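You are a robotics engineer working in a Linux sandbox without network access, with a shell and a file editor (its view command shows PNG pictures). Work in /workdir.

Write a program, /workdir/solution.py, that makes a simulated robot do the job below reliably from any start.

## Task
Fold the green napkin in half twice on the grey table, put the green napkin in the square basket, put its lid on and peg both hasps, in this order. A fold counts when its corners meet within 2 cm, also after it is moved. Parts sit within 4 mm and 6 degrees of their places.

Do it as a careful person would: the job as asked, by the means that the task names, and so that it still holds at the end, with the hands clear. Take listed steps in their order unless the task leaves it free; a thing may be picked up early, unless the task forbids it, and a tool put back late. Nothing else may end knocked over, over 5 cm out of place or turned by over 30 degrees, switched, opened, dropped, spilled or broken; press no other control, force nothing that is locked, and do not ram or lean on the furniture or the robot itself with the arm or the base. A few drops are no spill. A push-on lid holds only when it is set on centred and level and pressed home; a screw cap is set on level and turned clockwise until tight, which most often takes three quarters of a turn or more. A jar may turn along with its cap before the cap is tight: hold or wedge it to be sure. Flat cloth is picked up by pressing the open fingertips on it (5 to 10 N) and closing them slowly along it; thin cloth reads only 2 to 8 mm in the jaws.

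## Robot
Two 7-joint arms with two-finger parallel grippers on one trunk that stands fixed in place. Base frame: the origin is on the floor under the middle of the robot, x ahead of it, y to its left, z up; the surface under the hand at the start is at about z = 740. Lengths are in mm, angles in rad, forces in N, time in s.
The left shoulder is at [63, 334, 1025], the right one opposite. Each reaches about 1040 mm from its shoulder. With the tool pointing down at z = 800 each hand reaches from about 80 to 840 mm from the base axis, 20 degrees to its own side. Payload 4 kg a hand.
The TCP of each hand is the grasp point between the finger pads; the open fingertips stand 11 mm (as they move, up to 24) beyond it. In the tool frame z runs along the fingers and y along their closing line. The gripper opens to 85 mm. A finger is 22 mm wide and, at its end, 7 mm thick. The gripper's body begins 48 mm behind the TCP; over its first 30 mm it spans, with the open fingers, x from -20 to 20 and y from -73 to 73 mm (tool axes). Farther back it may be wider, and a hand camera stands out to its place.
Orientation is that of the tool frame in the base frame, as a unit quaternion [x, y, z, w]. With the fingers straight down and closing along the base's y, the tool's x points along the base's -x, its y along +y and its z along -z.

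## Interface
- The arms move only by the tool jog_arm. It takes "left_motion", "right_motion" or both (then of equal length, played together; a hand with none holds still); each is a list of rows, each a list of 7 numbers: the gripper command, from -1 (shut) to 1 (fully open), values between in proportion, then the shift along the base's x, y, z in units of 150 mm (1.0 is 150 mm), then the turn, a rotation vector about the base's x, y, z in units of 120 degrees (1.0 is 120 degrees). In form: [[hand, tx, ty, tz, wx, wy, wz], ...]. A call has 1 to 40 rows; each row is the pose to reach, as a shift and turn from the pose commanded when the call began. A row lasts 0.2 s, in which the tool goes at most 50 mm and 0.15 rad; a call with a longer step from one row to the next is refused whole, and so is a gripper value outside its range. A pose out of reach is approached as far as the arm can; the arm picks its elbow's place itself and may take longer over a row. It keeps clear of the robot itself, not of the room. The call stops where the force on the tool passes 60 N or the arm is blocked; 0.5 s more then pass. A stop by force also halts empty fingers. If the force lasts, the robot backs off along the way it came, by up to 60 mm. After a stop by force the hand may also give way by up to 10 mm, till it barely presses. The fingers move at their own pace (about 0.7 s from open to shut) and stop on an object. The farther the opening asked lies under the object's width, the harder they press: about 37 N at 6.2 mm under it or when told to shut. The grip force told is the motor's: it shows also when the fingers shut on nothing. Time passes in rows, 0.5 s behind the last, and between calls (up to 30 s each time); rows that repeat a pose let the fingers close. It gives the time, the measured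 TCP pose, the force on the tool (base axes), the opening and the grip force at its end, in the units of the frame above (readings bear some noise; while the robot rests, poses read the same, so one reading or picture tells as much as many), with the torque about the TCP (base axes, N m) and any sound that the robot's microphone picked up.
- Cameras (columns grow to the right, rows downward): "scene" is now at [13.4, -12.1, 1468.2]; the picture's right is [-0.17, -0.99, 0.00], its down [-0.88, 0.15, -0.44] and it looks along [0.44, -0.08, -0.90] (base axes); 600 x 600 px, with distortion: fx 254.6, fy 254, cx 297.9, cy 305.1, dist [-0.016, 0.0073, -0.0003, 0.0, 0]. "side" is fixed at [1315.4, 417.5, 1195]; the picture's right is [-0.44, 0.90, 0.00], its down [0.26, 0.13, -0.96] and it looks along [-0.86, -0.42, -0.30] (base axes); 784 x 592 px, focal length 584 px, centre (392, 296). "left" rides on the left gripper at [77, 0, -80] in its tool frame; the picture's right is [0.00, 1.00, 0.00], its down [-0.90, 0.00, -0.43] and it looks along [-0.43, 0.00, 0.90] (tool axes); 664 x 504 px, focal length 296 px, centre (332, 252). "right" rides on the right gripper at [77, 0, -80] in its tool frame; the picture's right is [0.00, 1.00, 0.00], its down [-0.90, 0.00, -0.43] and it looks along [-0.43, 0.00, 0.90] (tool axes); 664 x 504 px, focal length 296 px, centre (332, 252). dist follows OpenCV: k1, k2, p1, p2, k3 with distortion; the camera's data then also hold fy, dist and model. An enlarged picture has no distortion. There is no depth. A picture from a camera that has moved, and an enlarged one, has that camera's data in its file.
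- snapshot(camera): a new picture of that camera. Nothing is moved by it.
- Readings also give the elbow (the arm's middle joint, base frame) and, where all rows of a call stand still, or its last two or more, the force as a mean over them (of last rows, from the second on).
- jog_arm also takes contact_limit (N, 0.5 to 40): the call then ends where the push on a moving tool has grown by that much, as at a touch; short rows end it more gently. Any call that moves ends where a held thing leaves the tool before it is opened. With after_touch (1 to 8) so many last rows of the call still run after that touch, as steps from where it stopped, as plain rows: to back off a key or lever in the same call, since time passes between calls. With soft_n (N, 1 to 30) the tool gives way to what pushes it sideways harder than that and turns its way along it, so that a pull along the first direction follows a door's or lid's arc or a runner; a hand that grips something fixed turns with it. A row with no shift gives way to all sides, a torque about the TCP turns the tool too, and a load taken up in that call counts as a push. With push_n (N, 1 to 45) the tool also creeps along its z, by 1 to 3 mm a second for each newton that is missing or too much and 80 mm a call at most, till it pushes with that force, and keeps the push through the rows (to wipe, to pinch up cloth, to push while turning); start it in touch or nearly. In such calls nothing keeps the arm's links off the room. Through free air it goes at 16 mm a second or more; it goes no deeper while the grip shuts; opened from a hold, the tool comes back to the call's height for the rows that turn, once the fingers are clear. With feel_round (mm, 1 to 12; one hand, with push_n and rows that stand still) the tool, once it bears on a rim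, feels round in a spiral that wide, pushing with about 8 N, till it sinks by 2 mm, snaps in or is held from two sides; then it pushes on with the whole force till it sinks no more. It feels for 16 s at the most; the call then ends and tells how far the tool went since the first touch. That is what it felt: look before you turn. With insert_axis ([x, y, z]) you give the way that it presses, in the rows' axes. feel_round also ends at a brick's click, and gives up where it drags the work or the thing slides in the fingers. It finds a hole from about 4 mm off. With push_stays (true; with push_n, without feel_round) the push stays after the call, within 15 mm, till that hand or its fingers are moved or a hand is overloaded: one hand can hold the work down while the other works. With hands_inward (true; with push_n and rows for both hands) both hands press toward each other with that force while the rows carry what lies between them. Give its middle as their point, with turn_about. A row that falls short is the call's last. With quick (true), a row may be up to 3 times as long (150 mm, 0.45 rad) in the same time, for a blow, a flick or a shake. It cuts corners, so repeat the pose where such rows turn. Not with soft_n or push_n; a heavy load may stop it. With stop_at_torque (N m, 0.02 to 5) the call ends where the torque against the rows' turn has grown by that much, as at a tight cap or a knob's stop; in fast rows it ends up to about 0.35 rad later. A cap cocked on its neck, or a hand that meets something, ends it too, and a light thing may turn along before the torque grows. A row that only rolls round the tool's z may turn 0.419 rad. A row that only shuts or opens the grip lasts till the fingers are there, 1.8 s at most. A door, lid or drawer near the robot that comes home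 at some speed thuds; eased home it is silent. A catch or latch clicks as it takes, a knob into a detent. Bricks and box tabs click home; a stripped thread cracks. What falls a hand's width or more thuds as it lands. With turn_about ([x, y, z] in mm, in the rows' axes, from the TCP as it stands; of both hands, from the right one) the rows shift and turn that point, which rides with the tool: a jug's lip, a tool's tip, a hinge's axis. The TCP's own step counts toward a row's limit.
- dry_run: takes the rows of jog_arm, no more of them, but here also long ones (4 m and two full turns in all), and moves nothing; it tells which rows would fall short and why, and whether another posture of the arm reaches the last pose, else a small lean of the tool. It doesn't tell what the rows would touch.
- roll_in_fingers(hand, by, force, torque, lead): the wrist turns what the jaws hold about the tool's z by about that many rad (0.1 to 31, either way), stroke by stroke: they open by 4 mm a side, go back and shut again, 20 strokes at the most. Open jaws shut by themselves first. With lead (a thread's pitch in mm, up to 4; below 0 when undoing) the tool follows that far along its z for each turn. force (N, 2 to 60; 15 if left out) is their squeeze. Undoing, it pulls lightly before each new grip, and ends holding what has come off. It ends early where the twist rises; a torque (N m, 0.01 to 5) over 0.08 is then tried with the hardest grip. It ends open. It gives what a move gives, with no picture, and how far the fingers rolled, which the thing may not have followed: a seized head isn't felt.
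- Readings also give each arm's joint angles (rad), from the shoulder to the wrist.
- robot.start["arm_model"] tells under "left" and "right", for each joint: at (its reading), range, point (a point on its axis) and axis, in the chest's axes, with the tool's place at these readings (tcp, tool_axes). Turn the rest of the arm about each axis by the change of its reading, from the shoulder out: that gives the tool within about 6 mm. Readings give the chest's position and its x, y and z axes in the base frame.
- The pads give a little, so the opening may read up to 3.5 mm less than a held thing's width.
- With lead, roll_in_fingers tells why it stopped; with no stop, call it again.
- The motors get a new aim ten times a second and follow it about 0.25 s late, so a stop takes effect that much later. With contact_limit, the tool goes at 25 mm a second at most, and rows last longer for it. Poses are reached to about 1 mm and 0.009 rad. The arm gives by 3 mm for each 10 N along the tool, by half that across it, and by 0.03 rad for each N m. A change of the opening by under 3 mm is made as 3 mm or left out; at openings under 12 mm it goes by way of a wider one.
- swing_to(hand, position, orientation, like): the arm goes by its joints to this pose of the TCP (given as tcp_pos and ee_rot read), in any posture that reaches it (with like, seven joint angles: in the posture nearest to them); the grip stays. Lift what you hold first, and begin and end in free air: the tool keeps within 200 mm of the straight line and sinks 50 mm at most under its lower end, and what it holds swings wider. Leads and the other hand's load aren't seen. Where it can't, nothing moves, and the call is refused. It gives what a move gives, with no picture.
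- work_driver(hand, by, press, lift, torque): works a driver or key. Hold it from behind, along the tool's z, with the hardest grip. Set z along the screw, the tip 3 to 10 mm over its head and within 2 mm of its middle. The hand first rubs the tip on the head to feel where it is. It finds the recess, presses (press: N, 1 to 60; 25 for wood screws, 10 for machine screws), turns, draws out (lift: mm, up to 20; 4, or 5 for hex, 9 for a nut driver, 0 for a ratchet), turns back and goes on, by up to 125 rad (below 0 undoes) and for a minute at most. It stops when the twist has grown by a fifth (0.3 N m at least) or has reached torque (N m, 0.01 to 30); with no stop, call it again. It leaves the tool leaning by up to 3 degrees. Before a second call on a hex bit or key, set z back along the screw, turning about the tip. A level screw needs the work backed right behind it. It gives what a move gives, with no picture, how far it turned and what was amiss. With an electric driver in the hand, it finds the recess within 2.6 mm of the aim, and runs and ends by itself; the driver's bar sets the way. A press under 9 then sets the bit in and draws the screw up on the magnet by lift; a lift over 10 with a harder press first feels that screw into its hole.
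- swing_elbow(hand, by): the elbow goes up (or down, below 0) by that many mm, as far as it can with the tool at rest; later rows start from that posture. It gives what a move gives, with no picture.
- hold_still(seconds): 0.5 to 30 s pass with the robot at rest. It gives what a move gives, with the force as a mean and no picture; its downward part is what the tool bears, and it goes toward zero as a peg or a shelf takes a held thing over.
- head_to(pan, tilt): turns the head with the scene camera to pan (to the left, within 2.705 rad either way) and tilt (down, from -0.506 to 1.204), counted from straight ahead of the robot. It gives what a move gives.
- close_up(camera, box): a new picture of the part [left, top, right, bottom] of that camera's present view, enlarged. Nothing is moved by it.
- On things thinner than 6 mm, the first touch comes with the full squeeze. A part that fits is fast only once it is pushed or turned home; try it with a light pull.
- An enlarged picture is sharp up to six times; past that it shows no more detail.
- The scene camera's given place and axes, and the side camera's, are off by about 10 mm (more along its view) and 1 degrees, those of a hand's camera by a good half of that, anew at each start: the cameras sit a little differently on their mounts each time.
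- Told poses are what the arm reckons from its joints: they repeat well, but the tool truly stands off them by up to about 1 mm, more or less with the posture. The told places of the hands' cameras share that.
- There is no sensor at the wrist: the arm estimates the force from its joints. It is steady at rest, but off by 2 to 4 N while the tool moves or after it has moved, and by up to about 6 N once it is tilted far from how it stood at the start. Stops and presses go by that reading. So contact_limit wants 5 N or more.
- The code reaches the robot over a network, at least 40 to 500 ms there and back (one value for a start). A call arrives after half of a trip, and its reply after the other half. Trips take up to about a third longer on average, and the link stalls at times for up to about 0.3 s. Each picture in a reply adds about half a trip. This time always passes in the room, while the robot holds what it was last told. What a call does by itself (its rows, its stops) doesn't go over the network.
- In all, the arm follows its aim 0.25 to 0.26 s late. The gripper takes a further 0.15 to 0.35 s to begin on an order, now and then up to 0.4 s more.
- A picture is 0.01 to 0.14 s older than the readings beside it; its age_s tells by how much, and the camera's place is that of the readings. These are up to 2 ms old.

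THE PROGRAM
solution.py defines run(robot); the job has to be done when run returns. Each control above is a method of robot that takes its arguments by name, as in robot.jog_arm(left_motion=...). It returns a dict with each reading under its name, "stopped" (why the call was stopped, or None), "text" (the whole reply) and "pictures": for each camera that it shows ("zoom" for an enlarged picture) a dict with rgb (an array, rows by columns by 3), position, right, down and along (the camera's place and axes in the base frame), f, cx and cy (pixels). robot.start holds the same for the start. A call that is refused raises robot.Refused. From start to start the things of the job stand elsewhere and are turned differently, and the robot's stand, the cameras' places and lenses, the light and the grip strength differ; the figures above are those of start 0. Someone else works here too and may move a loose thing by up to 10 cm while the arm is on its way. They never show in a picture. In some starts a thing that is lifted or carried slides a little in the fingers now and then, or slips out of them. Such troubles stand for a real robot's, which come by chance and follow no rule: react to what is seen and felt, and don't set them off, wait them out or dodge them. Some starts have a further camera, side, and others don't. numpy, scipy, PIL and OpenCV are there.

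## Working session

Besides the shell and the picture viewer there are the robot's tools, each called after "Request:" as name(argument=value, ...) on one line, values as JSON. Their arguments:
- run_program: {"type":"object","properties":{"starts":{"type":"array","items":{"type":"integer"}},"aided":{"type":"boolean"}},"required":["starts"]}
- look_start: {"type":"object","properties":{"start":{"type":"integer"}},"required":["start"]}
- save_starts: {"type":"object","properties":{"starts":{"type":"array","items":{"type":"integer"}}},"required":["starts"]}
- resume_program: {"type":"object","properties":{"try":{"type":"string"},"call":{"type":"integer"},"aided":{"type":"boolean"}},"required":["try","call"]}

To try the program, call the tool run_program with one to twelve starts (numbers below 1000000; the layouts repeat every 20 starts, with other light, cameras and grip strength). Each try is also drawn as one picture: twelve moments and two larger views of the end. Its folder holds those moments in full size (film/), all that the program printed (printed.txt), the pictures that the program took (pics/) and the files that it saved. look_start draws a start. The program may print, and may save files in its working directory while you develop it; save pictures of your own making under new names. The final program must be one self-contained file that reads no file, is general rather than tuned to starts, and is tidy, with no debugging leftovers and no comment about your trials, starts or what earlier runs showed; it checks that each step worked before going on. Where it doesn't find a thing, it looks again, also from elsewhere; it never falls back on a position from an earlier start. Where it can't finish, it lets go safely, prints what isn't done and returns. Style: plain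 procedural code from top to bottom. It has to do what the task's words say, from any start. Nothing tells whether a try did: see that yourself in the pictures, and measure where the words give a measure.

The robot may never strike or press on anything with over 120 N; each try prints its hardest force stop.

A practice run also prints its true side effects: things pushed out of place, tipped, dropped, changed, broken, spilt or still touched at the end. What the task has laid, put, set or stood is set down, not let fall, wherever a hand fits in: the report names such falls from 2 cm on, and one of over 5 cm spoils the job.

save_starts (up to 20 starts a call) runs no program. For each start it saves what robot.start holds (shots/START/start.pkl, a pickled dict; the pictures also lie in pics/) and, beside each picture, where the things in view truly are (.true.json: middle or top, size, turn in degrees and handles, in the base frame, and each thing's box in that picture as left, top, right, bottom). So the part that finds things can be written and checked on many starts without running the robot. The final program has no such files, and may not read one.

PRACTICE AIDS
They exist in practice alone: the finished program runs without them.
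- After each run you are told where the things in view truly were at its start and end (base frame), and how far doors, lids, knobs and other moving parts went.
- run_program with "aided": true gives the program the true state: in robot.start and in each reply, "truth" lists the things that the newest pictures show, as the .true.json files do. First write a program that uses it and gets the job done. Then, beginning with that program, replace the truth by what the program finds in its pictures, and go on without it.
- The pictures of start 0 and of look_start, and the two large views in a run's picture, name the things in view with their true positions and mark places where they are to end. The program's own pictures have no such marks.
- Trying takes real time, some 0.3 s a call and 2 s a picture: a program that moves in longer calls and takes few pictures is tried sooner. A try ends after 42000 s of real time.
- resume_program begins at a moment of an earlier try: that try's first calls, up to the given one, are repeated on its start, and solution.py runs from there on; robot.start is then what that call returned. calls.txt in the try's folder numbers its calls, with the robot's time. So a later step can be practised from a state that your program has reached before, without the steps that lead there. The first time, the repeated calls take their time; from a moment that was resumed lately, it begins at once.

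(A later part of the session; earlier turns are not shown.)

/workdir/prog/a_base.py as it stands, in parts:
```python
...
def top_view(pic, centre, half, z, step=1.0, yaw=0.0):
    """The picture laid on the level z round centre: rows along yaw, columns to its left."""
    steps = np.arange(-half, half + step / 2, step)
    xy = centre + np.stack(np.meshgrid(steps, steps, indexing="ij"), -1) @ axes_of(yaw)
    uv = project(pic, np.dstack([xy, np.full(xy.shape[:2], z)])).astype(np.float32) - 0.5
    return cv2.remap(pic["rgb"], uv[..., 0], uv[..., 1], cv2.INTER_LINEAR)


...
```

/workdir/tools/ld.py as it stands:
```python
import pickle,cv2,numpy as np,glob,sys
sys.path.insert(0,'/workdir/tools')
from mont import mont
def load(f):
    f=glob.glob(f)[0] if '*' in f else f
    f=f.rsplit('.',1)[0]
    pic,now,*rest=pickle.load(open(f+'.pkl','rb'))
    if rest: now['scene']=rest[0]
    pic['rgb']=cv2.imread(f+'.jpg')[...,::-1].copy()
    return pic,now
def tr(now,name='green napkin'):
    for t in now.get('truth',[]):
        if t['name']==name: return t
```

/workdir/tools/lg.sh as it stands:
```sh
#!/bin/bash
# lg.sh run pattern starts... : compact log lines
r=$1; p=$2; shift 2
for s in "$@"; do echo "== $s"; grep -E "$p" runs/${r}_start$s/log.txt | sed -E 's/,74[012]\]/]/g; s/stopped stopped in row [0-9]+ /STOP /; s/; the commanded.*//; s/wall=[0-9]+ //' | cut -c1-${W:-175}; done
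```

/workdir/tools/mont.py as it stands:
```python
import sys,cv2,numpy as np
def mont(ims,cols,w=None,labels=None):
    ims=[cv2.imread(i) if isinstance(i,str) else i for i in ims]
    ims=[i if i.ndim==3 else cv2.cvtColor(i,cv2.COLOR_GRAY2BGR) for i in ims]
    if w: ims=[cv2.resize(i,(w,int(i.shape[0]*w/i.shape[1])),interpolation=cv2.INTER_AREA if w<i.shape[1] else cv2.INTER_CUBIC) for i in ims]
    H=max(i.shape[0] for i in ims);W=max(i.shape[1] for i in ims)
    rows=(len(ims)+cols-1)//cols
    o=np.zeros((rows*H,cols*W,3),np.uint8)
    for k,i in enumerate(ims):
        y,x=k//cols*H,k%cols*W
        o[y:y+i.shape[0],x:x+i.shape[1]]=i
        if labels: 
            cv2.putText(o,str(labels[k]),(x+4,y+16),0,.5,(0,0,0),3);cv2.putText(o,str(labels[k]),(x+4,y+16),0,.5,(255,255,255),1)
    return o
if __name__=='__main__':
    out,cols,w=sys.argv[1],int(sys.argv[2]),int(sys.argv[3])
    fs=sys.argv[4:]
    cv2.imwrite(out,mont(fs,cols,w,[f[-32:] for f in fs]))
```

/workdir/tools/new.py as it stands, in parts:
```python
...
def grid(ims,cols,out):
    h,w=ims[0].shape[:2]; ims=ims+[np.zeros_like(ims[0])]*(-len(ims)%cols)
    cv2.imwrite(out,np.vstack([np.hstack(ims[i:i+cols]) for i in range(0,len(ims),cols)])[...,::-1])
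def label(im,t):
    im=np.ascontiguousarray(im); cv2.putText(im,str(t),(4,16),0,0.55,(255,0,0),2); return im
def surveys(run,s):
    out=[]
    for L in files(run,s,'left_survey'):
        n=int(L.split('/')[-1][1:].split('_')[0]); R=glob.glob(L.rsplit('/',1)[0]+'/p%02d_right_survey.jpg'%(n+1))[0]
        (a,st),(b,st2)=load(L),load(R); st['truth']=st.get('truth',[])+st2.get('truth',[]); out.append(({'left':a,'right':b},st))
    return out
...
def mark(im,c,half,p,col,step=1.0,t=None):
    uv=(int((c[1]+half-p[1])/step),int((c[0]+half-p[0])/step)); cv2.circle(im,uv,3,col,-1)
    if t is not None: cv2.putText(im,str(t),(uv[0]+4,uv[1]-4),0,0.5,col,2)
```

```bash
cd /workdir; cat prog/e_fold.py
```

```text
# ---------------------------------------------------------------- folding the napkin and stowing it

def in_basket(u, v):
    """The place u ahead of the basket's middle and v to its left, along its walls."""
    centre, yaw = scene["basket"]
    return centre + (u, v) @ axes_of(nearest(yaw, 0, np.pi / 2))


def fold_across(robot, middles):
    """Lifts the napkin by the middles of its side edges and lays it down doubled, the fold nearest. Gives the hold."""
    across = unit(heading(middles[3] - middles[1]))
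    hold = two_hands(middles[3] - 19 * across, middles[1] + 19 * across)
    if not pinch(robot, hold, 52):
        return None
    see(robot, '1shut')  #D
    end, run = np.array([np.clip(in_basket(45, 300)[0] - 30, 440, 520), scene["lane"]]), V['run']
    carry(robot, [poses_of(hold, 770), poses_of(hold, 840)])
    bring(robot, hold, 840, end + (run, 0), np.pi / 2, 930, (-V['lean0'], 0))
    hold["span"] += 2
    see(robot, '1hang')  #D
    path = ((run - 5, 914, V['lean0']), (180, 890, max(V['lean0'], 0.1)), (85, 825, 0.35), (0, 753, V['lean1']))
    carry(robot, [poses_of(hold, z, (-lean, 0), middle=end + (x, 0)) for x, z, lean in path], speed=200)
    hold["middle"] = end
    if not holds_cloth(hold):
        let_go(robot, hold)
        return None
    return hold


def roll(robot, pivot, radius, angles):
    """The right hand carries its end of the fold round the fold's middle: from the right, low over the cloth, to the left."""
    poses = []
    for angle in angles:
        ray = np.array([np.sin(angle) * np.cos(V['tilt']), -np.cos(angle), np.sin(angle) * np.sin(V['tilt'])])
        down = np.array([np.tan(V['lean1']), 0, -1])
        down -= (down @ ray) * ray
        down /= length(down)
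        poses.append(pose("right", at(pivot, 786) + radius * ray + 33 * down, Rotation.from_matrix(np.c_[ray, np.cross(down, ray), down])))
    move(robot, cloth=True, speed=200, right=poses)


def fold_twice(robot, corners, middles, pattern, slack):
    """Makes both folds. Gives how many were made, and whether the layers lie near enough to be evened up."""
    set_order(corners)  #D
    hold = fold_across(robot, middles)
    if hold is None:
        return 0, False
    pivot, radius = hold["middle"] - (20, 0), hold["span"] / 2
    expected = hold["middle"] + (159, (corners[0] - middles[[1, 3]].mean(0)) @ unit(heading(middles[3] - middles[1])))
    set_free(robot, "left")
    move(robot, left=[pose("left", at(pivot + (130, 330), 940), tool(0, (0, 0.45))) + (85,)])
    pic = photo(robot, "left")
    under, contrast = on_pattern(pic, expected, 0, CORNERS[0] * NAPKIN / 2, pattern, TABLE_Z + 4)
    rims = patches(opened(cloth_in(pic, expected, 120, TABLE_Z + 3), 1), expected)
    beyond = rims[0].max(0) - under if rims else np.full(2, np.inf)
    log('FOLD1 under', J(under), 'off', J(under - expected), 'beyond', J(beyond), 'contrast %.2f' % contrast, truth('napkin'))  #D
    if contrast < 0.06 or length(under - expected) > 14 + slack or not -5 < beyond.min() <= beyond.max() < 17 + slack:
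        set_free(robot, "right")
        return 1, False
    angle, top = np.pi - 0.1, under + OUTER_LAYER
    roll(robot, pivot, radius, np.linspace(0, angle, 25)[1:])
    for look in range(4):
        top, contrast = on_pattern(photo(robot, "left"), top, angle, CORNERS[2] * NAPKIN / 2, pattern, TABLE_Z + 7)
        short_by = (top - under - OUTER_LAYER) @ (0.5, -0.5)
        log('ROLL angle %.3f top-under' % (angle - np.pi), J(top - under), 'contrast %.2f' % contrast, meet())  #D
        if contrast < 0.06 or abs(short_by) < 2.5 or look == 3:
            break
        angle += short_by / (NAPKIN / 2)
        top = top + (-short_by, short_by)
        roll(robot, pivot, radius, [angle])
    set_free(robot, "right")
    move(robot, right=[pose("right", at(tip_of("right") - (0, 70, 0), 900), facing("right"))])
    return 2, contrast > 0.06 and length(top - under - OUTER_LAYER) < 12 + slack


def top_layer(pic, rim, ahead, pattern, z):
    """The packet's lie, its top layer's corner and how far the rest stands out beyond that; None if it is no packet."""
    outline = corners_of(rim, ahead)
    lie = lie_of(outline)
    top, contrast = on_pattern(pic, outline[0] - 8 * unit(lie + np.pi / 4), lie + np.pi, CORNERS[2] * NAPKIN / 2, pattern, z)
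    share, near = area(rim) / (NAPKIN / 2) ** 2, rim[length(rim - top) < 50]
    log('PACKET share %.2f contrast %.2f' % (share, contrast), 'top', J(top), 'lie %.2f' % lie, 'tip %.0f' % inside(rim, top), 'beyond', J(((near - top) @ axes_of(lie).T).max(0)) if len(near) else None, meet(lie))  #D
    if 0.8 < share < 1.25 and contrast > 0.06 and len(near):
        return lie, top, ((near - top) @ axes_of(lie).T).max(0)
    return None


def nudge(robot, hand, spot, yaw, shift, level):
    """Presses the fingertips lightly on the top layer and slides it."""
    hold = one_hand(hand, spot, nearest(yaw, bearing(hand, spot), np.pi))
    if not carry(robot, [poses_of(hold, z, width=12) for z in (RIM_Z + 30, level + 6)]):
        stroke(robot, hold, [(at(s * shift, 0), 12) for s in (0, 0, 0, 0.25, 0.5, 0.75, 1, 1)], push_n=V['nudge'])
    rep('NUDGE ' + J(shift), [hand])  #D
    stroke(robot, hold, [(z * UP, 12) for z in (15, 50, 95)])


def even_up(robot, in_the_basket, pattern, slack):
    """Slides the top layer till the lower ones just show beside its corner. Gives the outline, and whether the corners meet."""
    level, ahead = (TABLE_Z + 5, nearest(scene["basket"][1], 0, np.pi / 2)) if in_the_basket else (TABLE_Z, 0)
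    for look in range(4):
        if in_the_basket:
            pic, rim = look_into_basket(robot)
        else:
            rim, views = survey(robot, 85)
            pic = views["left"]
        found = rim is not None and top_layer(pic, rim, ahead, pattern, level + 7)
        if not found:
            return rim, False
        lie, top, beyond = found
        shift = np.where(beyond > 3, beyond - 6, -6)
        if length(shift) < 5 or length(shift) > 30 or look == 3:
            break
        spot = top - 45 * unit(lie + np.pi / 4)
        if in_the_basket:
            spot = in_basket(*np.clip(axes_of(ahead) @ (spot - scene["basket"][0]), -62, 62))
        nudge(robot, "right" if in_the_basket else "left", spot, lie + V['nyaw'], shift @ axes_of(lie), level)
    return rim, length(beyond) < 18 + slack and inside(rim, top) > -8 - slack


def scoop(robot, rim):
    """Takes all four layers at the packet's closed corner: one finger pins them while the other raises the corner against it."""
    outline = corners_of(rim)
    inward = unit(heading(outline[0] - outline[2]))
    pinned = outline[2] + (((rim - outline[2]) @ inward).min() + 45) * inward
    hold = one_hand("right", pinned, heading(inward) - np.pi / 2)

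    def at_opening(width):
        return poses_of(hold, TABLE_Z - shortening(width), middle=pinned - width / 2 * inward)["right"][:2]

    first, rot = at_opening(57)
    if not move(robot, right=[(first + z * UP, rot, 57) for z in (80, 40, 4)]):
        widths = np.r_[[57] * 4, np.linspace(57, 8, 13), 4, 0, 0, 0]
        rows = [(at_opening(max(width, 4))[0] - first + where("right"), rot, order) for width, order in zip(widths, np.r_[widths[1:], 0])]
        play(robot, {"right": rows}, cloth=True, push_n=8)
        if gap("right") > 9:
            note(robot.hold_still(seconds=1))
    rep('SCOOP')  #D
    hold["middle"] = tip_of("right")[:2]
    if 1.8 < gap("right") < 15:
        return hold
    let_go(robot, hold)
    return None


def haul(robot, hold):
    """Draws the packet by its closed corner over the basket's left wall. The hand turns so that the rest always trails it."""
    trail = 110
    first, last = unit(hold["line"] - np.pi / 2), in_basket(0, 0) - in_basket(0, 1)
    start, gate = hold["middle"] - trail * first, in_basket(45, 235 + trail)
    knots = np.array([start, start + first * length(gate - start) / 4, gate - last * length(gate - start) / 4, gate])
    steps = [poses_of(hold, 765)]
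    for s in np.linspace(0, 1, 21)[1:]:
        tail = np.array([(1 - s) ** 3, 3 * s * (1 - s) ** 2, 3 * s * s * (1 - s), s ** 3]) @ knots
        way = heading(np.array([(1 - s) ** 2, 2 * s * (1 - s), s * s]) @ np.diff(knots, axis=0))
        steps.append(poses_of(hold, 765 + 10 * s ** 4, middle=tail + trail * unit(way), line=way + np.pi / 2))
    see(robot, 'Tshut')  #D
    carry(robot, steps, speed=150)
    see(robot, 'Tgate')  #D
    steps = []
    for u, v, z in V['path']:
        way = heading(in_basket(u, v) - tail)
        tail = in_basket(u, v) - trail * unit(way)
        steps.append(poses_of(hold, z, middle=in_basket(u, v), line=way + np.pi / 2))
    carry(robot, steps, speed=150)
    rep('HAULED')  #D
    stroke(robot, hold, [(at(unit(way) * w / 2, 0), w) for w in (14, 20, 20, 20)] + [(at(unit(way) * 10, z), 20) for z in (25, 50, 80, 120)])


def look_into_basket(robot):
    """The picture and the outline of the cloth that lies in the basket or over its wall, or None for that."""
    pic = locate(robot, "right", "basket", RIM_Z, 2) or photo(robot, "right")
    centre = scene["basket"][0]
    rims = patches(opened(cloth_in(pic, centre, 200, TABLE_Z + 12), 2), centre)
    return pic, rims[0] if rims and area(rims[0]) > 0.05 * NAPKIN ** 2 else None


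def fetch_out(robot, rim):
    """Takes the napkin out of the basket by its top layer and draws it out on the table."""
    for inset in (0, 15, 30):
        spots = np.array([in_basket(u, v) for u in range(-60, 61, 10) for v in range(-60, 61, 10)])
        spot = max(spots, key=lambda spot: min(inside(rim, spot), 38 + inset) + 0.1 * (spot @ (1, 1)))
        hold = one_hand("right", spot, 0.0)
        if pinch(robot, hold, 50, TABLE_Z + 7):
            step_aside(robot, "left")
            carry(robot, [poses_of(hold, 900), poses_of(hold, 1120, middle=spot + (-40, 60))])
            hold["middle"] = spot + (-40, 60)
            draw_out(robot, hold, -1, 1120)
            return
    raise Failed("the napkin lies badly in the basket and could not be taken out")


def stow_napkin(robot):
    """Folds the napkin and puts it in the basket; begins again wherever its corners do not meet."""
    liking = None
    for attempt in range(V['attempts']):
        slack = min(attempt, 3) + V['slack']
        corners, middles, pattern = flatten(robot, liking)
        folds, met = fold_twice(robot, corners, middles, pattern, slack)
        liking = toward((1, 0), 200 if folds == 1 else 0)
        if folds < 2:
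            continue
        locate_basket(robot)
        hold = None
        for _ in range(3):
            rim, met = even_up(robot, False, pattern, slack) if met else (survey(robot, 85)[0], False)
            if met:
                move(robot, left=[pose("left", at((540, scene["lane"] + 300), 1000), tool(0, (0, 0.5)))])
                hold = scoop(robot, rim)
            if hold or not met:
                break
        if not hold:
            plan = tip_hold(rim, unit(np.pi / 4), (45, 85))
            if plan:
                spread(robot, *plan)
            continue
        haul(robot, hold)
        rim, met = even_up(robot, True, pattern, slack)
        if met and min(inside(outlines(scene["basket"])[0], point) for point in rim[::10]) > -3:
            return
        if now['t'] > V['limit'] or attempt == V['attempts'] - 1: return  #D
        if rim is not None:
            fetch_out(robot, rim)
        clear_lane(robot)
    raise Failed("the napkin's corners would not stay together")
```

```bash
cd /workdir; cat tools/new.py; W=200 tools/lg.sh 046 "." 4 | sed -n 1,75p
```

```text
import sys; sys.path.insert(0,'/workdir/tools')
from ld import *
log=lambda *a:None
for f in ('a_base','b_see','c_things','d_cloth','e_fold','f_shut'): exec(open(f'/workdir/prog/{f}.py').read())
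J=lambda a,n=0:str((np.round(a,n) if n else np.round(a).astype(int)).tolist()).replace(' ','')
def files(run,s,pat): return sorted(glob.glob(f'/workdir/runs/{run}_start{s}/p*{pat}.jpg'),key=lambda f:int(f.split('/')[-1][1:].split('_')[0]))
def grid(ims,cols,out):
    h,w=ims[0].shape[:2]; ims=ims+[np.zeros_like(ims[0])]*(-len(ims)%cols)
    cv2.imwrite(out,np.vstack([np.hstack(ims[i:i+cols]) for i in range(0,len(ims),cols)])[...,::-1])
def label(im,t):
    im=np.ascontiguousarray(im); cv2.putText(im,str(t),(4,16),0,0.55,(255,0,0),2); return im
def surveys(run,s):
    out=[]
    for L in files(run,s,'left_survey'):
        n=int(L.split('/')[-1][1:].split('_')[0]); R=glob.glob(L.rsplit('/',1)[0]+'/p%02d_right_survey.jpg'%(n+1))[0]
        (a,st),(b,st2)=load(L),load(R); st['truth']=st.get('truth',[])+st2.get('truth',[]); out.append(({'left':a,'right':b},st))
    return out
def mosaic(v,c,half,z=741,step=1.0):
    a,b=top_view(v['left'],c,half,z,step),top_view(v['right'],c,half,z,step); n=a.shape[1]//2; a[:,:n]=b[:,:n]; return np.ascontiguousarray(a[::-1,::-1])
def mark(im,c,half,p,col,step=1.0,t=None):
    uv=(int((c[1]+half-p[1])/step),int((c[0]+half-p[0])/step)); cv2.circle(im,uv,3,col,-1)
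    if t is not None: cv2.putText(im,str(t),(uv[0]+4,uv[1]-4),0,0.5,col,2)
== 4
   0 layout 4 {'fix': [('cross', 37), ('edge', 30, 40, 16), ('ridge', 66, 44), ('rub', 24), ('cross', 50), ('stretch', 22)], 'fixes': 0, 'limit': 380, 'run': 290, 'lean0': 0.0, 'lean1': 0.45, 'tilt': 
   0 SWING right [0.4,0.5,1.1,1.4,-0.4,1.5,-2.5]
  25 CAL [5.143, -4.287, -1.762, -0.002, 0.005, -0.002] 304 365
  25 CAL [-0.946, -2.439, -10.099, 0.0, -0.002, -0.002] 275 366
  29 LOCATE basket 800.0 [571.7,-274.6] 83.5 side 238.8 seen 1.00 T [572,-274,770] 83/0
  31 PEGS [[325,-348],[332,-222]] T [333,-222,760] -15/0 [326,-348,760] 18/0
  34 LOCATE lid 752.0 [463.3,424.1] -59.3 side 237.6 seen 1.00 T [464,422,759] -59/0
  35 KNOB [0.4,-0.2]
  41 STOP (left hand): the force on the tool changed by as much as was asked
  43 knob l [462.8,424.8,781.4] F[-2,2,-1] w25.9 g28 q7 0.9
  48 STOP (left hand): the force on the tool changed by as much as was asked
  48 touch -0.1 l [462.2,428.2,781.2] F[0,0,-1] w25.9 g28 q7 0.1
  52 LOCATE lid 752.0 [463.2,429.5] 0.5 side 237.6 seen 1.00 T [464,428,759] 0/0
  52 SWING left [0.4,-0.1,0.7,1.8,-0.0,1.2,0.3]
  55 SWING right [0.3,-0.2,0.0,2.1,0.1,1.1,-0.3]
  61 SHAPE area 0.34 [-143,-90,-131,-119] stray 53 T [[501,0],[434,-81],[612,-126],[640,124]] top69
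  61 HOLD ('left', 'right') [616,14] span 203 line 1.45 {'right'} 1.0
  72 PINCH l [627.8,115.1,766.2] F[1,0,-2] w2.0 g17 q7 -1.7 | r [604.8,-88.3,768.0] F[-1,1,0] w2.0 g28 q7 -1.9
  78 STOP (right hand): the force on the tool changed by as much as was asked
  82 laid l [616.7,206.0,769.4] F[0,0,-2] w2.0 g18 q7 -1.6 | r [617.1,-18.5,769.0] F[-2,1,1] w2.0 g27 q7 -2.0
  88 SHAPE area 0.77 [-4,-60,-5,-86] stray 11 T [[349,241,745],[351,24,760],[644,-14],[686,212]] top36
  88 HOLD ('left', 'right') [519,204] span 311 line -0.04 set() -1.0
  98 PINCH l [675.7,196.7,765.5] F[1,0,1] w2.0 g22 q7 -0.2 | r [363.5,210.5,766.7] F[-2,1,0] w2.0 g28 q7 -1.2
 104 STOP (left hand): the force on the tool changed by as much as was asked
 108 laid l [413.3,254.9,769.1] F[1,-2,0] w2.0 g22 q7 -1.5 | r [413.0,-65.4,769.3] F[-2,1,1] w2.0 g28 q7 0.6
 118 SHAPE area 0.99 [-1,2,-5,-1] stray 3 T [[336,-69],[686,-73],[686,282],[350,261]] top9
 118 FLAT missing [1,1,2,14,-1,1,5,-1] sides [349,349,351,345] skew 2 [[687,281],[687,-69],[336,-68],[338,278]] [15,15]
 118 FIX ('cross', 37)
 125 ## fixshut p22 2.0/50.4 T [[336,-69],[686,-73],[686,282],[359,250]] top13
 125 EARW shut l [362.5,253.5,765.0] F[-2,0,8] w2.0 g17 q7 -0.9
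 126 ## fixup p23 2.0/50.4 T [[337,-71],[684,-69],[682,285],[353,255,757]] top30
 126 EARW up l [356.3,258.4,782.2] F[0,0,-2] w2.0 g16 q7 -0.9
 129 ## fixoff p24 25.2/50.4 T [[332,-66],[677,-63],[676,291],[335,268]] top14
 129 EARW off l [349.3,266.0,834.6] F[-1,0,-2] w25.2 g0 q7 -0.9
 132 SHAPE area 0.99 [1,-1,-7,4] stray 3 T [[332,-66],[677,-63],[676,291],[335,268]] top14
 132 FLAT missing [1,1,5,18,-1,-1,3,0] sides [349,349,349,351] skew -0 [[676,289],[678,-59],[329,-63],[326,288]] [15,15]
 132 FIX ('edge', 30, 40, 16)
 147 ## fixshut p27 5.2/50.4 T [[330,-67],[676,-51],[658,303],[359,269]] top18
 147 EARW shut l [357.3,271.9,765.6] F[1,0,9] w5.2 g5 q7 1.0
 149 ## fixup p28 2.0/50.4 T [[322,-62],[671,-42],[647,312],[363,276,772]] top59
 149 EARW up l [355.8,272.6,806.3] F[1,-2,-2] w2.0 g28 q7 1.1
 156 ## fixoff p29 39.2/50.4 T [[323,-63],[671,-42],[647,312],[330,271]] top15
 156 EARW off l [356.5,272.8,821.5] F[-1,0,-1] w39.2 g0 q7 1.1
 164 SHAPE area 0.97 [-12,1,-5,1] stray 4 T [[323,-63],[671,-42],[647,312],[330,271]] top15
 164 FLAT missing [2,1,3,18,-1,-1,7,-1] sides [341,349,349,349] skew 6 [[648,310],[671,-38],[323,-62],[307,287]] [15,15]
 164 FIX ('ridge', 66, 44)
 175 ## fixshut p32 1.6/50.4 T [[308,-45],[663,-38],[636,319],[336,282,749]] top24
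 175 EARW shut l [356.6,242.6,765.1] F[0,-1,10] w1.6 g28 q7 0.2
 176 ## fixup p33 1.6/50.4 T [[305,-40],[660,-34],[629,322],[331,281,782]] top59
 176 EARW up l [355.1,243.4,806.4] F[1,-1,0] w1.6 g28 q7 0.2
 181 ## fixoff p34 44.5/50.4 T [[307,-45],[660,-34],[631,322],[329,276]] top19
 181 EARW off l [356.5,242.3,820.5] F[1,0,-2] w44.5 g0 q7 0.3
 187 SHAPE area 0.95 [-19,2,4,-16] stray 4 T [[307,-45],[660,-34],[631,322],[329,276]] top19
 187 FLAT missing [3,0,2,16,0,0,2,-2] sides [328,350,352,335] skew 10 [[635,318],[660,-31],[308,-44],[307,291]] [15,15]
 187 FIX ('rub', 24)
 192 ## fixrub p37 0.0/50.4 T [[307,-45],[660,-34],[631,322],[330,276]] top22
 192 EARW rub l [326.6,273.9,765.3] F[3,-2,8] w0.0 g23 q7 -1.0
 194 ## fixoff p38 0.0/50.4 T [[307,-45],[660,-34],[631,322],[328,276]] top19
 194 EARW off l [324.5,275.0,821.0] F[0,-1,-2] w0.0 g22 q7 -1.0
 197 SHAPE area 0.95 [-18,2,4,-16] stray 4 T [[307,-45],[660,-34],[631,322],[328,276]] top19
 197 FLAT missing [3,0,1,14,0,0,1,-2] sides [327,350,352,335] skew 11 [[634,318],[660,-31],[308,-44],[308,291]] [15,15]
 197 FIX ('cross', 50)
 204 ## fixshut p41 2.0/50.4 T [[307,-45],[660,-34],[632,322],[345,261,750]] top18
 204 EARW shut l [343.1,259.4,765.0] F[-2,2,8] w2.0 g16 q7 -0.9
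 206 ## fixup p42 2.0/50.4 T [[308,-47],[660,-34],[634,322],[339,266,766]] top35
 206 EARW up l [337.5,264.1,781.7] F[0,0,-2] w2.0 g16 q7 -0.9
 208 ## fixoff p43 25.2/50.4 T [[308,-48],[660,-34],[635,321],[323,276]] top13
 208 EARW off l [330.1,270.8,834.3] F[0,0,-2] w25.2 g0 q7 -1.0
 212 SHAPE area 0.98 [-7,-2,0,0] stray 3 T [[308,-48],[660,-34],[635,321],[323,276]] top13
 212 FLAT missing [2,0,2,26,0,0,2,-1] sides [340,350,352,347] skew 0 [[637,319],[660,-31],[308,-46],[297,300]] [15,15]
 212 FIX ('stretch', 22)
 218 ## fixopen p46 31.1/50.4 T [[308,-48],[660,-34],[635,321],[321,278]] top11
 218 EARW open l [314.2,285.3,763.2] F[2,-1,8] w31.1 g1 q7 -0.8
 219 ## fixoff p47 30.1/50.4 T [[308,-48],[660,-34],[635,321],[320,278]] top11
```

```bash
cd /workdir; W=200 tools/lg.sh 046 "HOLD|SHAPE|PINCH|laid" 44 24 64 49 29 9 | awk '/^==/{n=0} n++<9'
```

```text
== 44
  64 SHAPE area 0.34 [-158,-92,-127,-116] stray 44 T [[501,0],[434,-81],[612,-126],[640,124]] top69
  64 HOLD ('left', 'right') [615,14] span 202 line 1.47 {'right'} 1.0
  80 PINCH l [625.9,114.7,766.7] F[0,0,0] w2.0 g6 q7 -1.7 | r [605.2,-87.1,765.8] F[0,-1,0] w2.4 g3 q7 -1.9
  92 laid l [616.3,209.5,769.5] F[0,-1,0] w2.4 g7 q7 -1.6 | r [617.2,-21.5,770.9] F[1,-1,4] w3.2 g6 q7 -1.9
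  99 SHAPE area 0.74 [-13,-61,-27,-88] stray 10 T [[337,228],[346,-1,757],[636,-17],[672,212]] top36
  99 HOLD ('left', 'right') [505,197] span 309 line 0.01 set() -1.0
 110 PINCH l [659.7,198.2,765.9] F[0,-1,0] w2.0 g20 q7 -0.2 | r [349.8,194.7,766.0] F[0,-2,-2] w2.0 g17 q7 -1.2
 121 laid l [413.2,254.3,769.2] F[-2,0,1] w2.0 g20 q7 -1.5 | r [414.1,-64.9,769.8] F[1,-3,0] w2.0 g17 q7 0.6
== 24
  78 SHAPE area 0.35 [-150,-91,-131,-112] stray 51 T [[501,0],[434,-81],[612,-126],[640,124]] top69
  78 HOLD ('left', 'right') [616,15] span 204 line 1.47 {'right'} 1.0
 100 PINCH l [625.9,117.4,766.3] F[0,0,0] w2.4 g4 q7 -1.7 | r [605.9,-86.7,766.7] F[-1,0,0] w2.0 g25 q7 -1.9
 111 laid l [617.4,206.6,769.7] F[1,0,0] w2.4 g4 q7 -1.6 | r [617.3,-17.3,770.1] F[-1,0,3] w2.0 g25 q7 -1.9
 119 SHAPE area 0.83 [3,-14,-14,-56] stray 33 T [[375,260,744],[336,-5],[611,-11],[707,209]] top38
 119 HOLD ('left', 'right') [541,210] span 313 line -0.11 set() -1.0
 135 PINCH l [696.4,191.8,766.2] F[0,0,0] w2.0 g25 q7 -0.1 | r [384.5,227.3,767.1] F[-1,0,0] w2.0 g25 q7 -1.2
 147 laid l [413.9,254.1,769.2] F[-1,0,1] w2.0 g25 q7 -1.6 | r [414.6,-65.4,770.0] F[-2,2,1] w2.0 g25 q7 0.6
== 64
  68 SHAPE area 0.35 [-153,-90,-131,-117] stray 47 T [[501,0],[434,-81],[612,-126],[640,124]] top69
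  68 HOLD ('left', 'right') [616,16] span 202 line 1.46 {'right'} 1.0
  81 PINCH l [626.6,116.9,766.4] F[-2,0,0] w2.0 g27 q7 -1.7 | r [605.2,-85.8,767.2] F[1,-1,1] w2.0 g41 q7 -1.9
  92 laid l [616.9,203.7,769.1] F[1,-1,2] w2.0 g27 q7 -1.6 | r [618.1,-12.6,771.4] F[-1,-1,6] w2.0 g41 q7 -2.0
 100 SHAPE area 0.77 [-5,-23,-20,-87] stray 18 T [[342,235],[342,27],[613,-56],[678,215]] top33
 100 HOLD ('left', 'right') [513,200] span 312 line -0.02 set() -1.0
 112 PINCH l [668.1,196.4,765.9] F[0,-4,-1] w2.0 g34 q7 -0.2 | r [355.6,203.0,767.0] F[-1,0,1] w2.0 g41 q7 -1.2
 123 laid l [414.5,256.9,768.0] F[1,-3,2] w2.0 g34 q7 -1.5 | r [414.5,-66.1,769.2] F[0,-1,1] w2.0 g41 q7 0.6
== 49
  52 SHAPE area 0.29 [-131,-118,-124,-110] stray 80 T [[525,31],[459,-59,749],[600,-146],[663,107]] top61
  52 HOLD ('left', 'right') [635,-1] span 196 line 1.30 {'right'} 1.0
  70 PINCH l [661.9,93.6,765.5] F[1,0,2] w2.7 g11 q7 -1.6 | r [608.7,-96.3,765.7] F[1,0,2] w2.0 g26 q7 -2.0
  82 laid l [617.2,179.3,768.8] F[1,-2,0] w2.7 g11 q7 -1.6 | r [617.9,-74.5,770.9] F[1,4,1] w2.0 g27 q7 -1.8
  89 SHAPE area 0.75 [-6,-8,20,-197] stray 61 T [[329,181,746],[379,8],[692,-128,751],[653,196]] top23
  89 HOLD ('left', 'right') [499,166] span 300 line 0.09 set() -1.0
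 103 PINCH l [648.8,180.3,766.3] F[0,0,0] w2.0 g20 q7 -0.4 | r [349.4,151.5,768.6] F[1,1,-1] w2.0 g27 q7 -1.1
 116 laid l [429.7,204.6,768.6] F[0,1,0] w2.0 g19 q7 -1.7 | r [431.3,-99.8,769.0] F[0,1,-1] w2.0 g27 q7 0.7
== 29
  46 SHAPE area 0.31 [-116,-119,-129,-105] stray 87 T [[525,31],[459,-59,749],[600,-146],[663,107]] top61
  46 HOLD ('left', 'right') [637,3] span 192 line 1.28 {'right'} 1.0
  56 PINCH l [664.8,95.2,767.8] F[0,-1,2] w3.2 g16 q7 -1.6 | r [609.9,-89.9,767.6] F[2,-2,1] w2.3 g14 q7 -2.1
  68 laid l [617.0,172.0,769.7] F[1,-1,1] w3.2 g15 q7 -1.7 | r [617.4,-70.2,769.5] F[1,-1,2] w2.3 g13 q7 -1.8
  74 SHAPE area 0.65 [-25,-10,31,-237] stray 72 T [[343,173,744],[397,12],[704,-113],[663,184]] top34
  74 HOLD ('left', 'right') [510,155] span 294 line 0.07 set() -1.0
  89 PINCH l [657.3,166.7,767.4] F[1,-2,1] w2.0 g8 q7 -0.4 | r [363.1,144.4,768.5] F[2,-2,-1] w2.0 g24 q7 -1.1
 100 laid l [433.6,204.9,769.8] F[-1,-2,2] w2.0 g7 q7 -1.7 | r [433.7,-103.7,768.7] F[0,-1,2] w2.0 g24 q7 0.7
== 9
  48 SHAPE area 0.30 [-130,-117,-123,-106] stray 82 T [[525,31],[459,-59,749],[600,-146],[663,107]] top61
  48 HOLD ('left', 'right') [634,3] span 190 line 1.28 {'right'} 1.0
  62 PINCH l [660.7,93.9,767.5] F[1,-1,1] w4.3 g6 q7 -1.6 | r [606.6,-89.4,767.7] F[1,-1,2] w2.2 g25 q7 -2.1
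  73 laid l [618.4,180.6,771.0] F[3,0,6] w4.0 g5 q7 -1.6 | r [617.1,-76.1,769.3] F[0,1,1] w2.2 g26 q7 -1.8
  80 SHAPE area 0.73 [-12,-10,20,-214] stray 71 T [[331,170,745],[388,-8],[707,-125,748],[654,188]] top27
  80 HOLD ('left', 'right') [502,157] span 303 line 0.10 set() -1.0
  98 PINCH l [651.9,172.4,766.1] F[1,0,1] w2.2 g10 q7 -0.4 | r [351.1,142.5,768.7] F[2,-1,1] w2.2 g25 q7 -1.1
 109 laid l [431.6,207.0,769.1] F[2,-1,1] w2.2 g10 q7 -1.6 | r [431.3,-101.9,769.2] F[0,0,1] w2.2 g26 q7 0.7
```

```bash
cd /workdir; cat > /tmp/a.py <<'E'
exec(open('/workdir/tools/new.py').read())
ims=[]
for s in (4,24,64,44,9,49,29):
    S=surveys('046',s)
    for k in range(3):
        v,st=S[k]
        T=[t for t in st['truth'] if 'napkin' in t['name']][0]; c=np.array(T['own_corners'][3],float)
        h='left' if c[1]>st['scene']['lane'] else 'right' if 'scene' in st else 'left'
        im=np.ascontiguousarray(top_view(v['left'],c[:2],60,743,0.5)[::-1,::-1]); mark(im,c[:2],60,c,(255,0,0),0.5)
        ims.append(label(im,'%d/%d'%(s,k)))
ims=[ims[i*3+k] for k in range(3) for i in range(7)]
grid(ims,7,'/workdir/v/a.jpg')
E
cat tools/ld.py; python /tmp/a.py
```

```text
import pickle,cv2,numpy as np,glob,sys
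sys.path.insert(0,'/workdir/tools')
from mont import mont
def load(f):
    f=glob.glob(f)[0] if '*' in f else f
    f=f.rsplit('.',1)[0]
    pic,now,*rest=pickle.load(open(f+'.pkl','rb'))
    if rest: now['scene']=rest[0]
    pic['rgb']=cv2.imread(f+'.jpg')[...,::-1].copy()
    return pic,now
def tr(now,name='green napkin'):
    for t in now.get('truth',[]):
        if t['name']==name: return t
```

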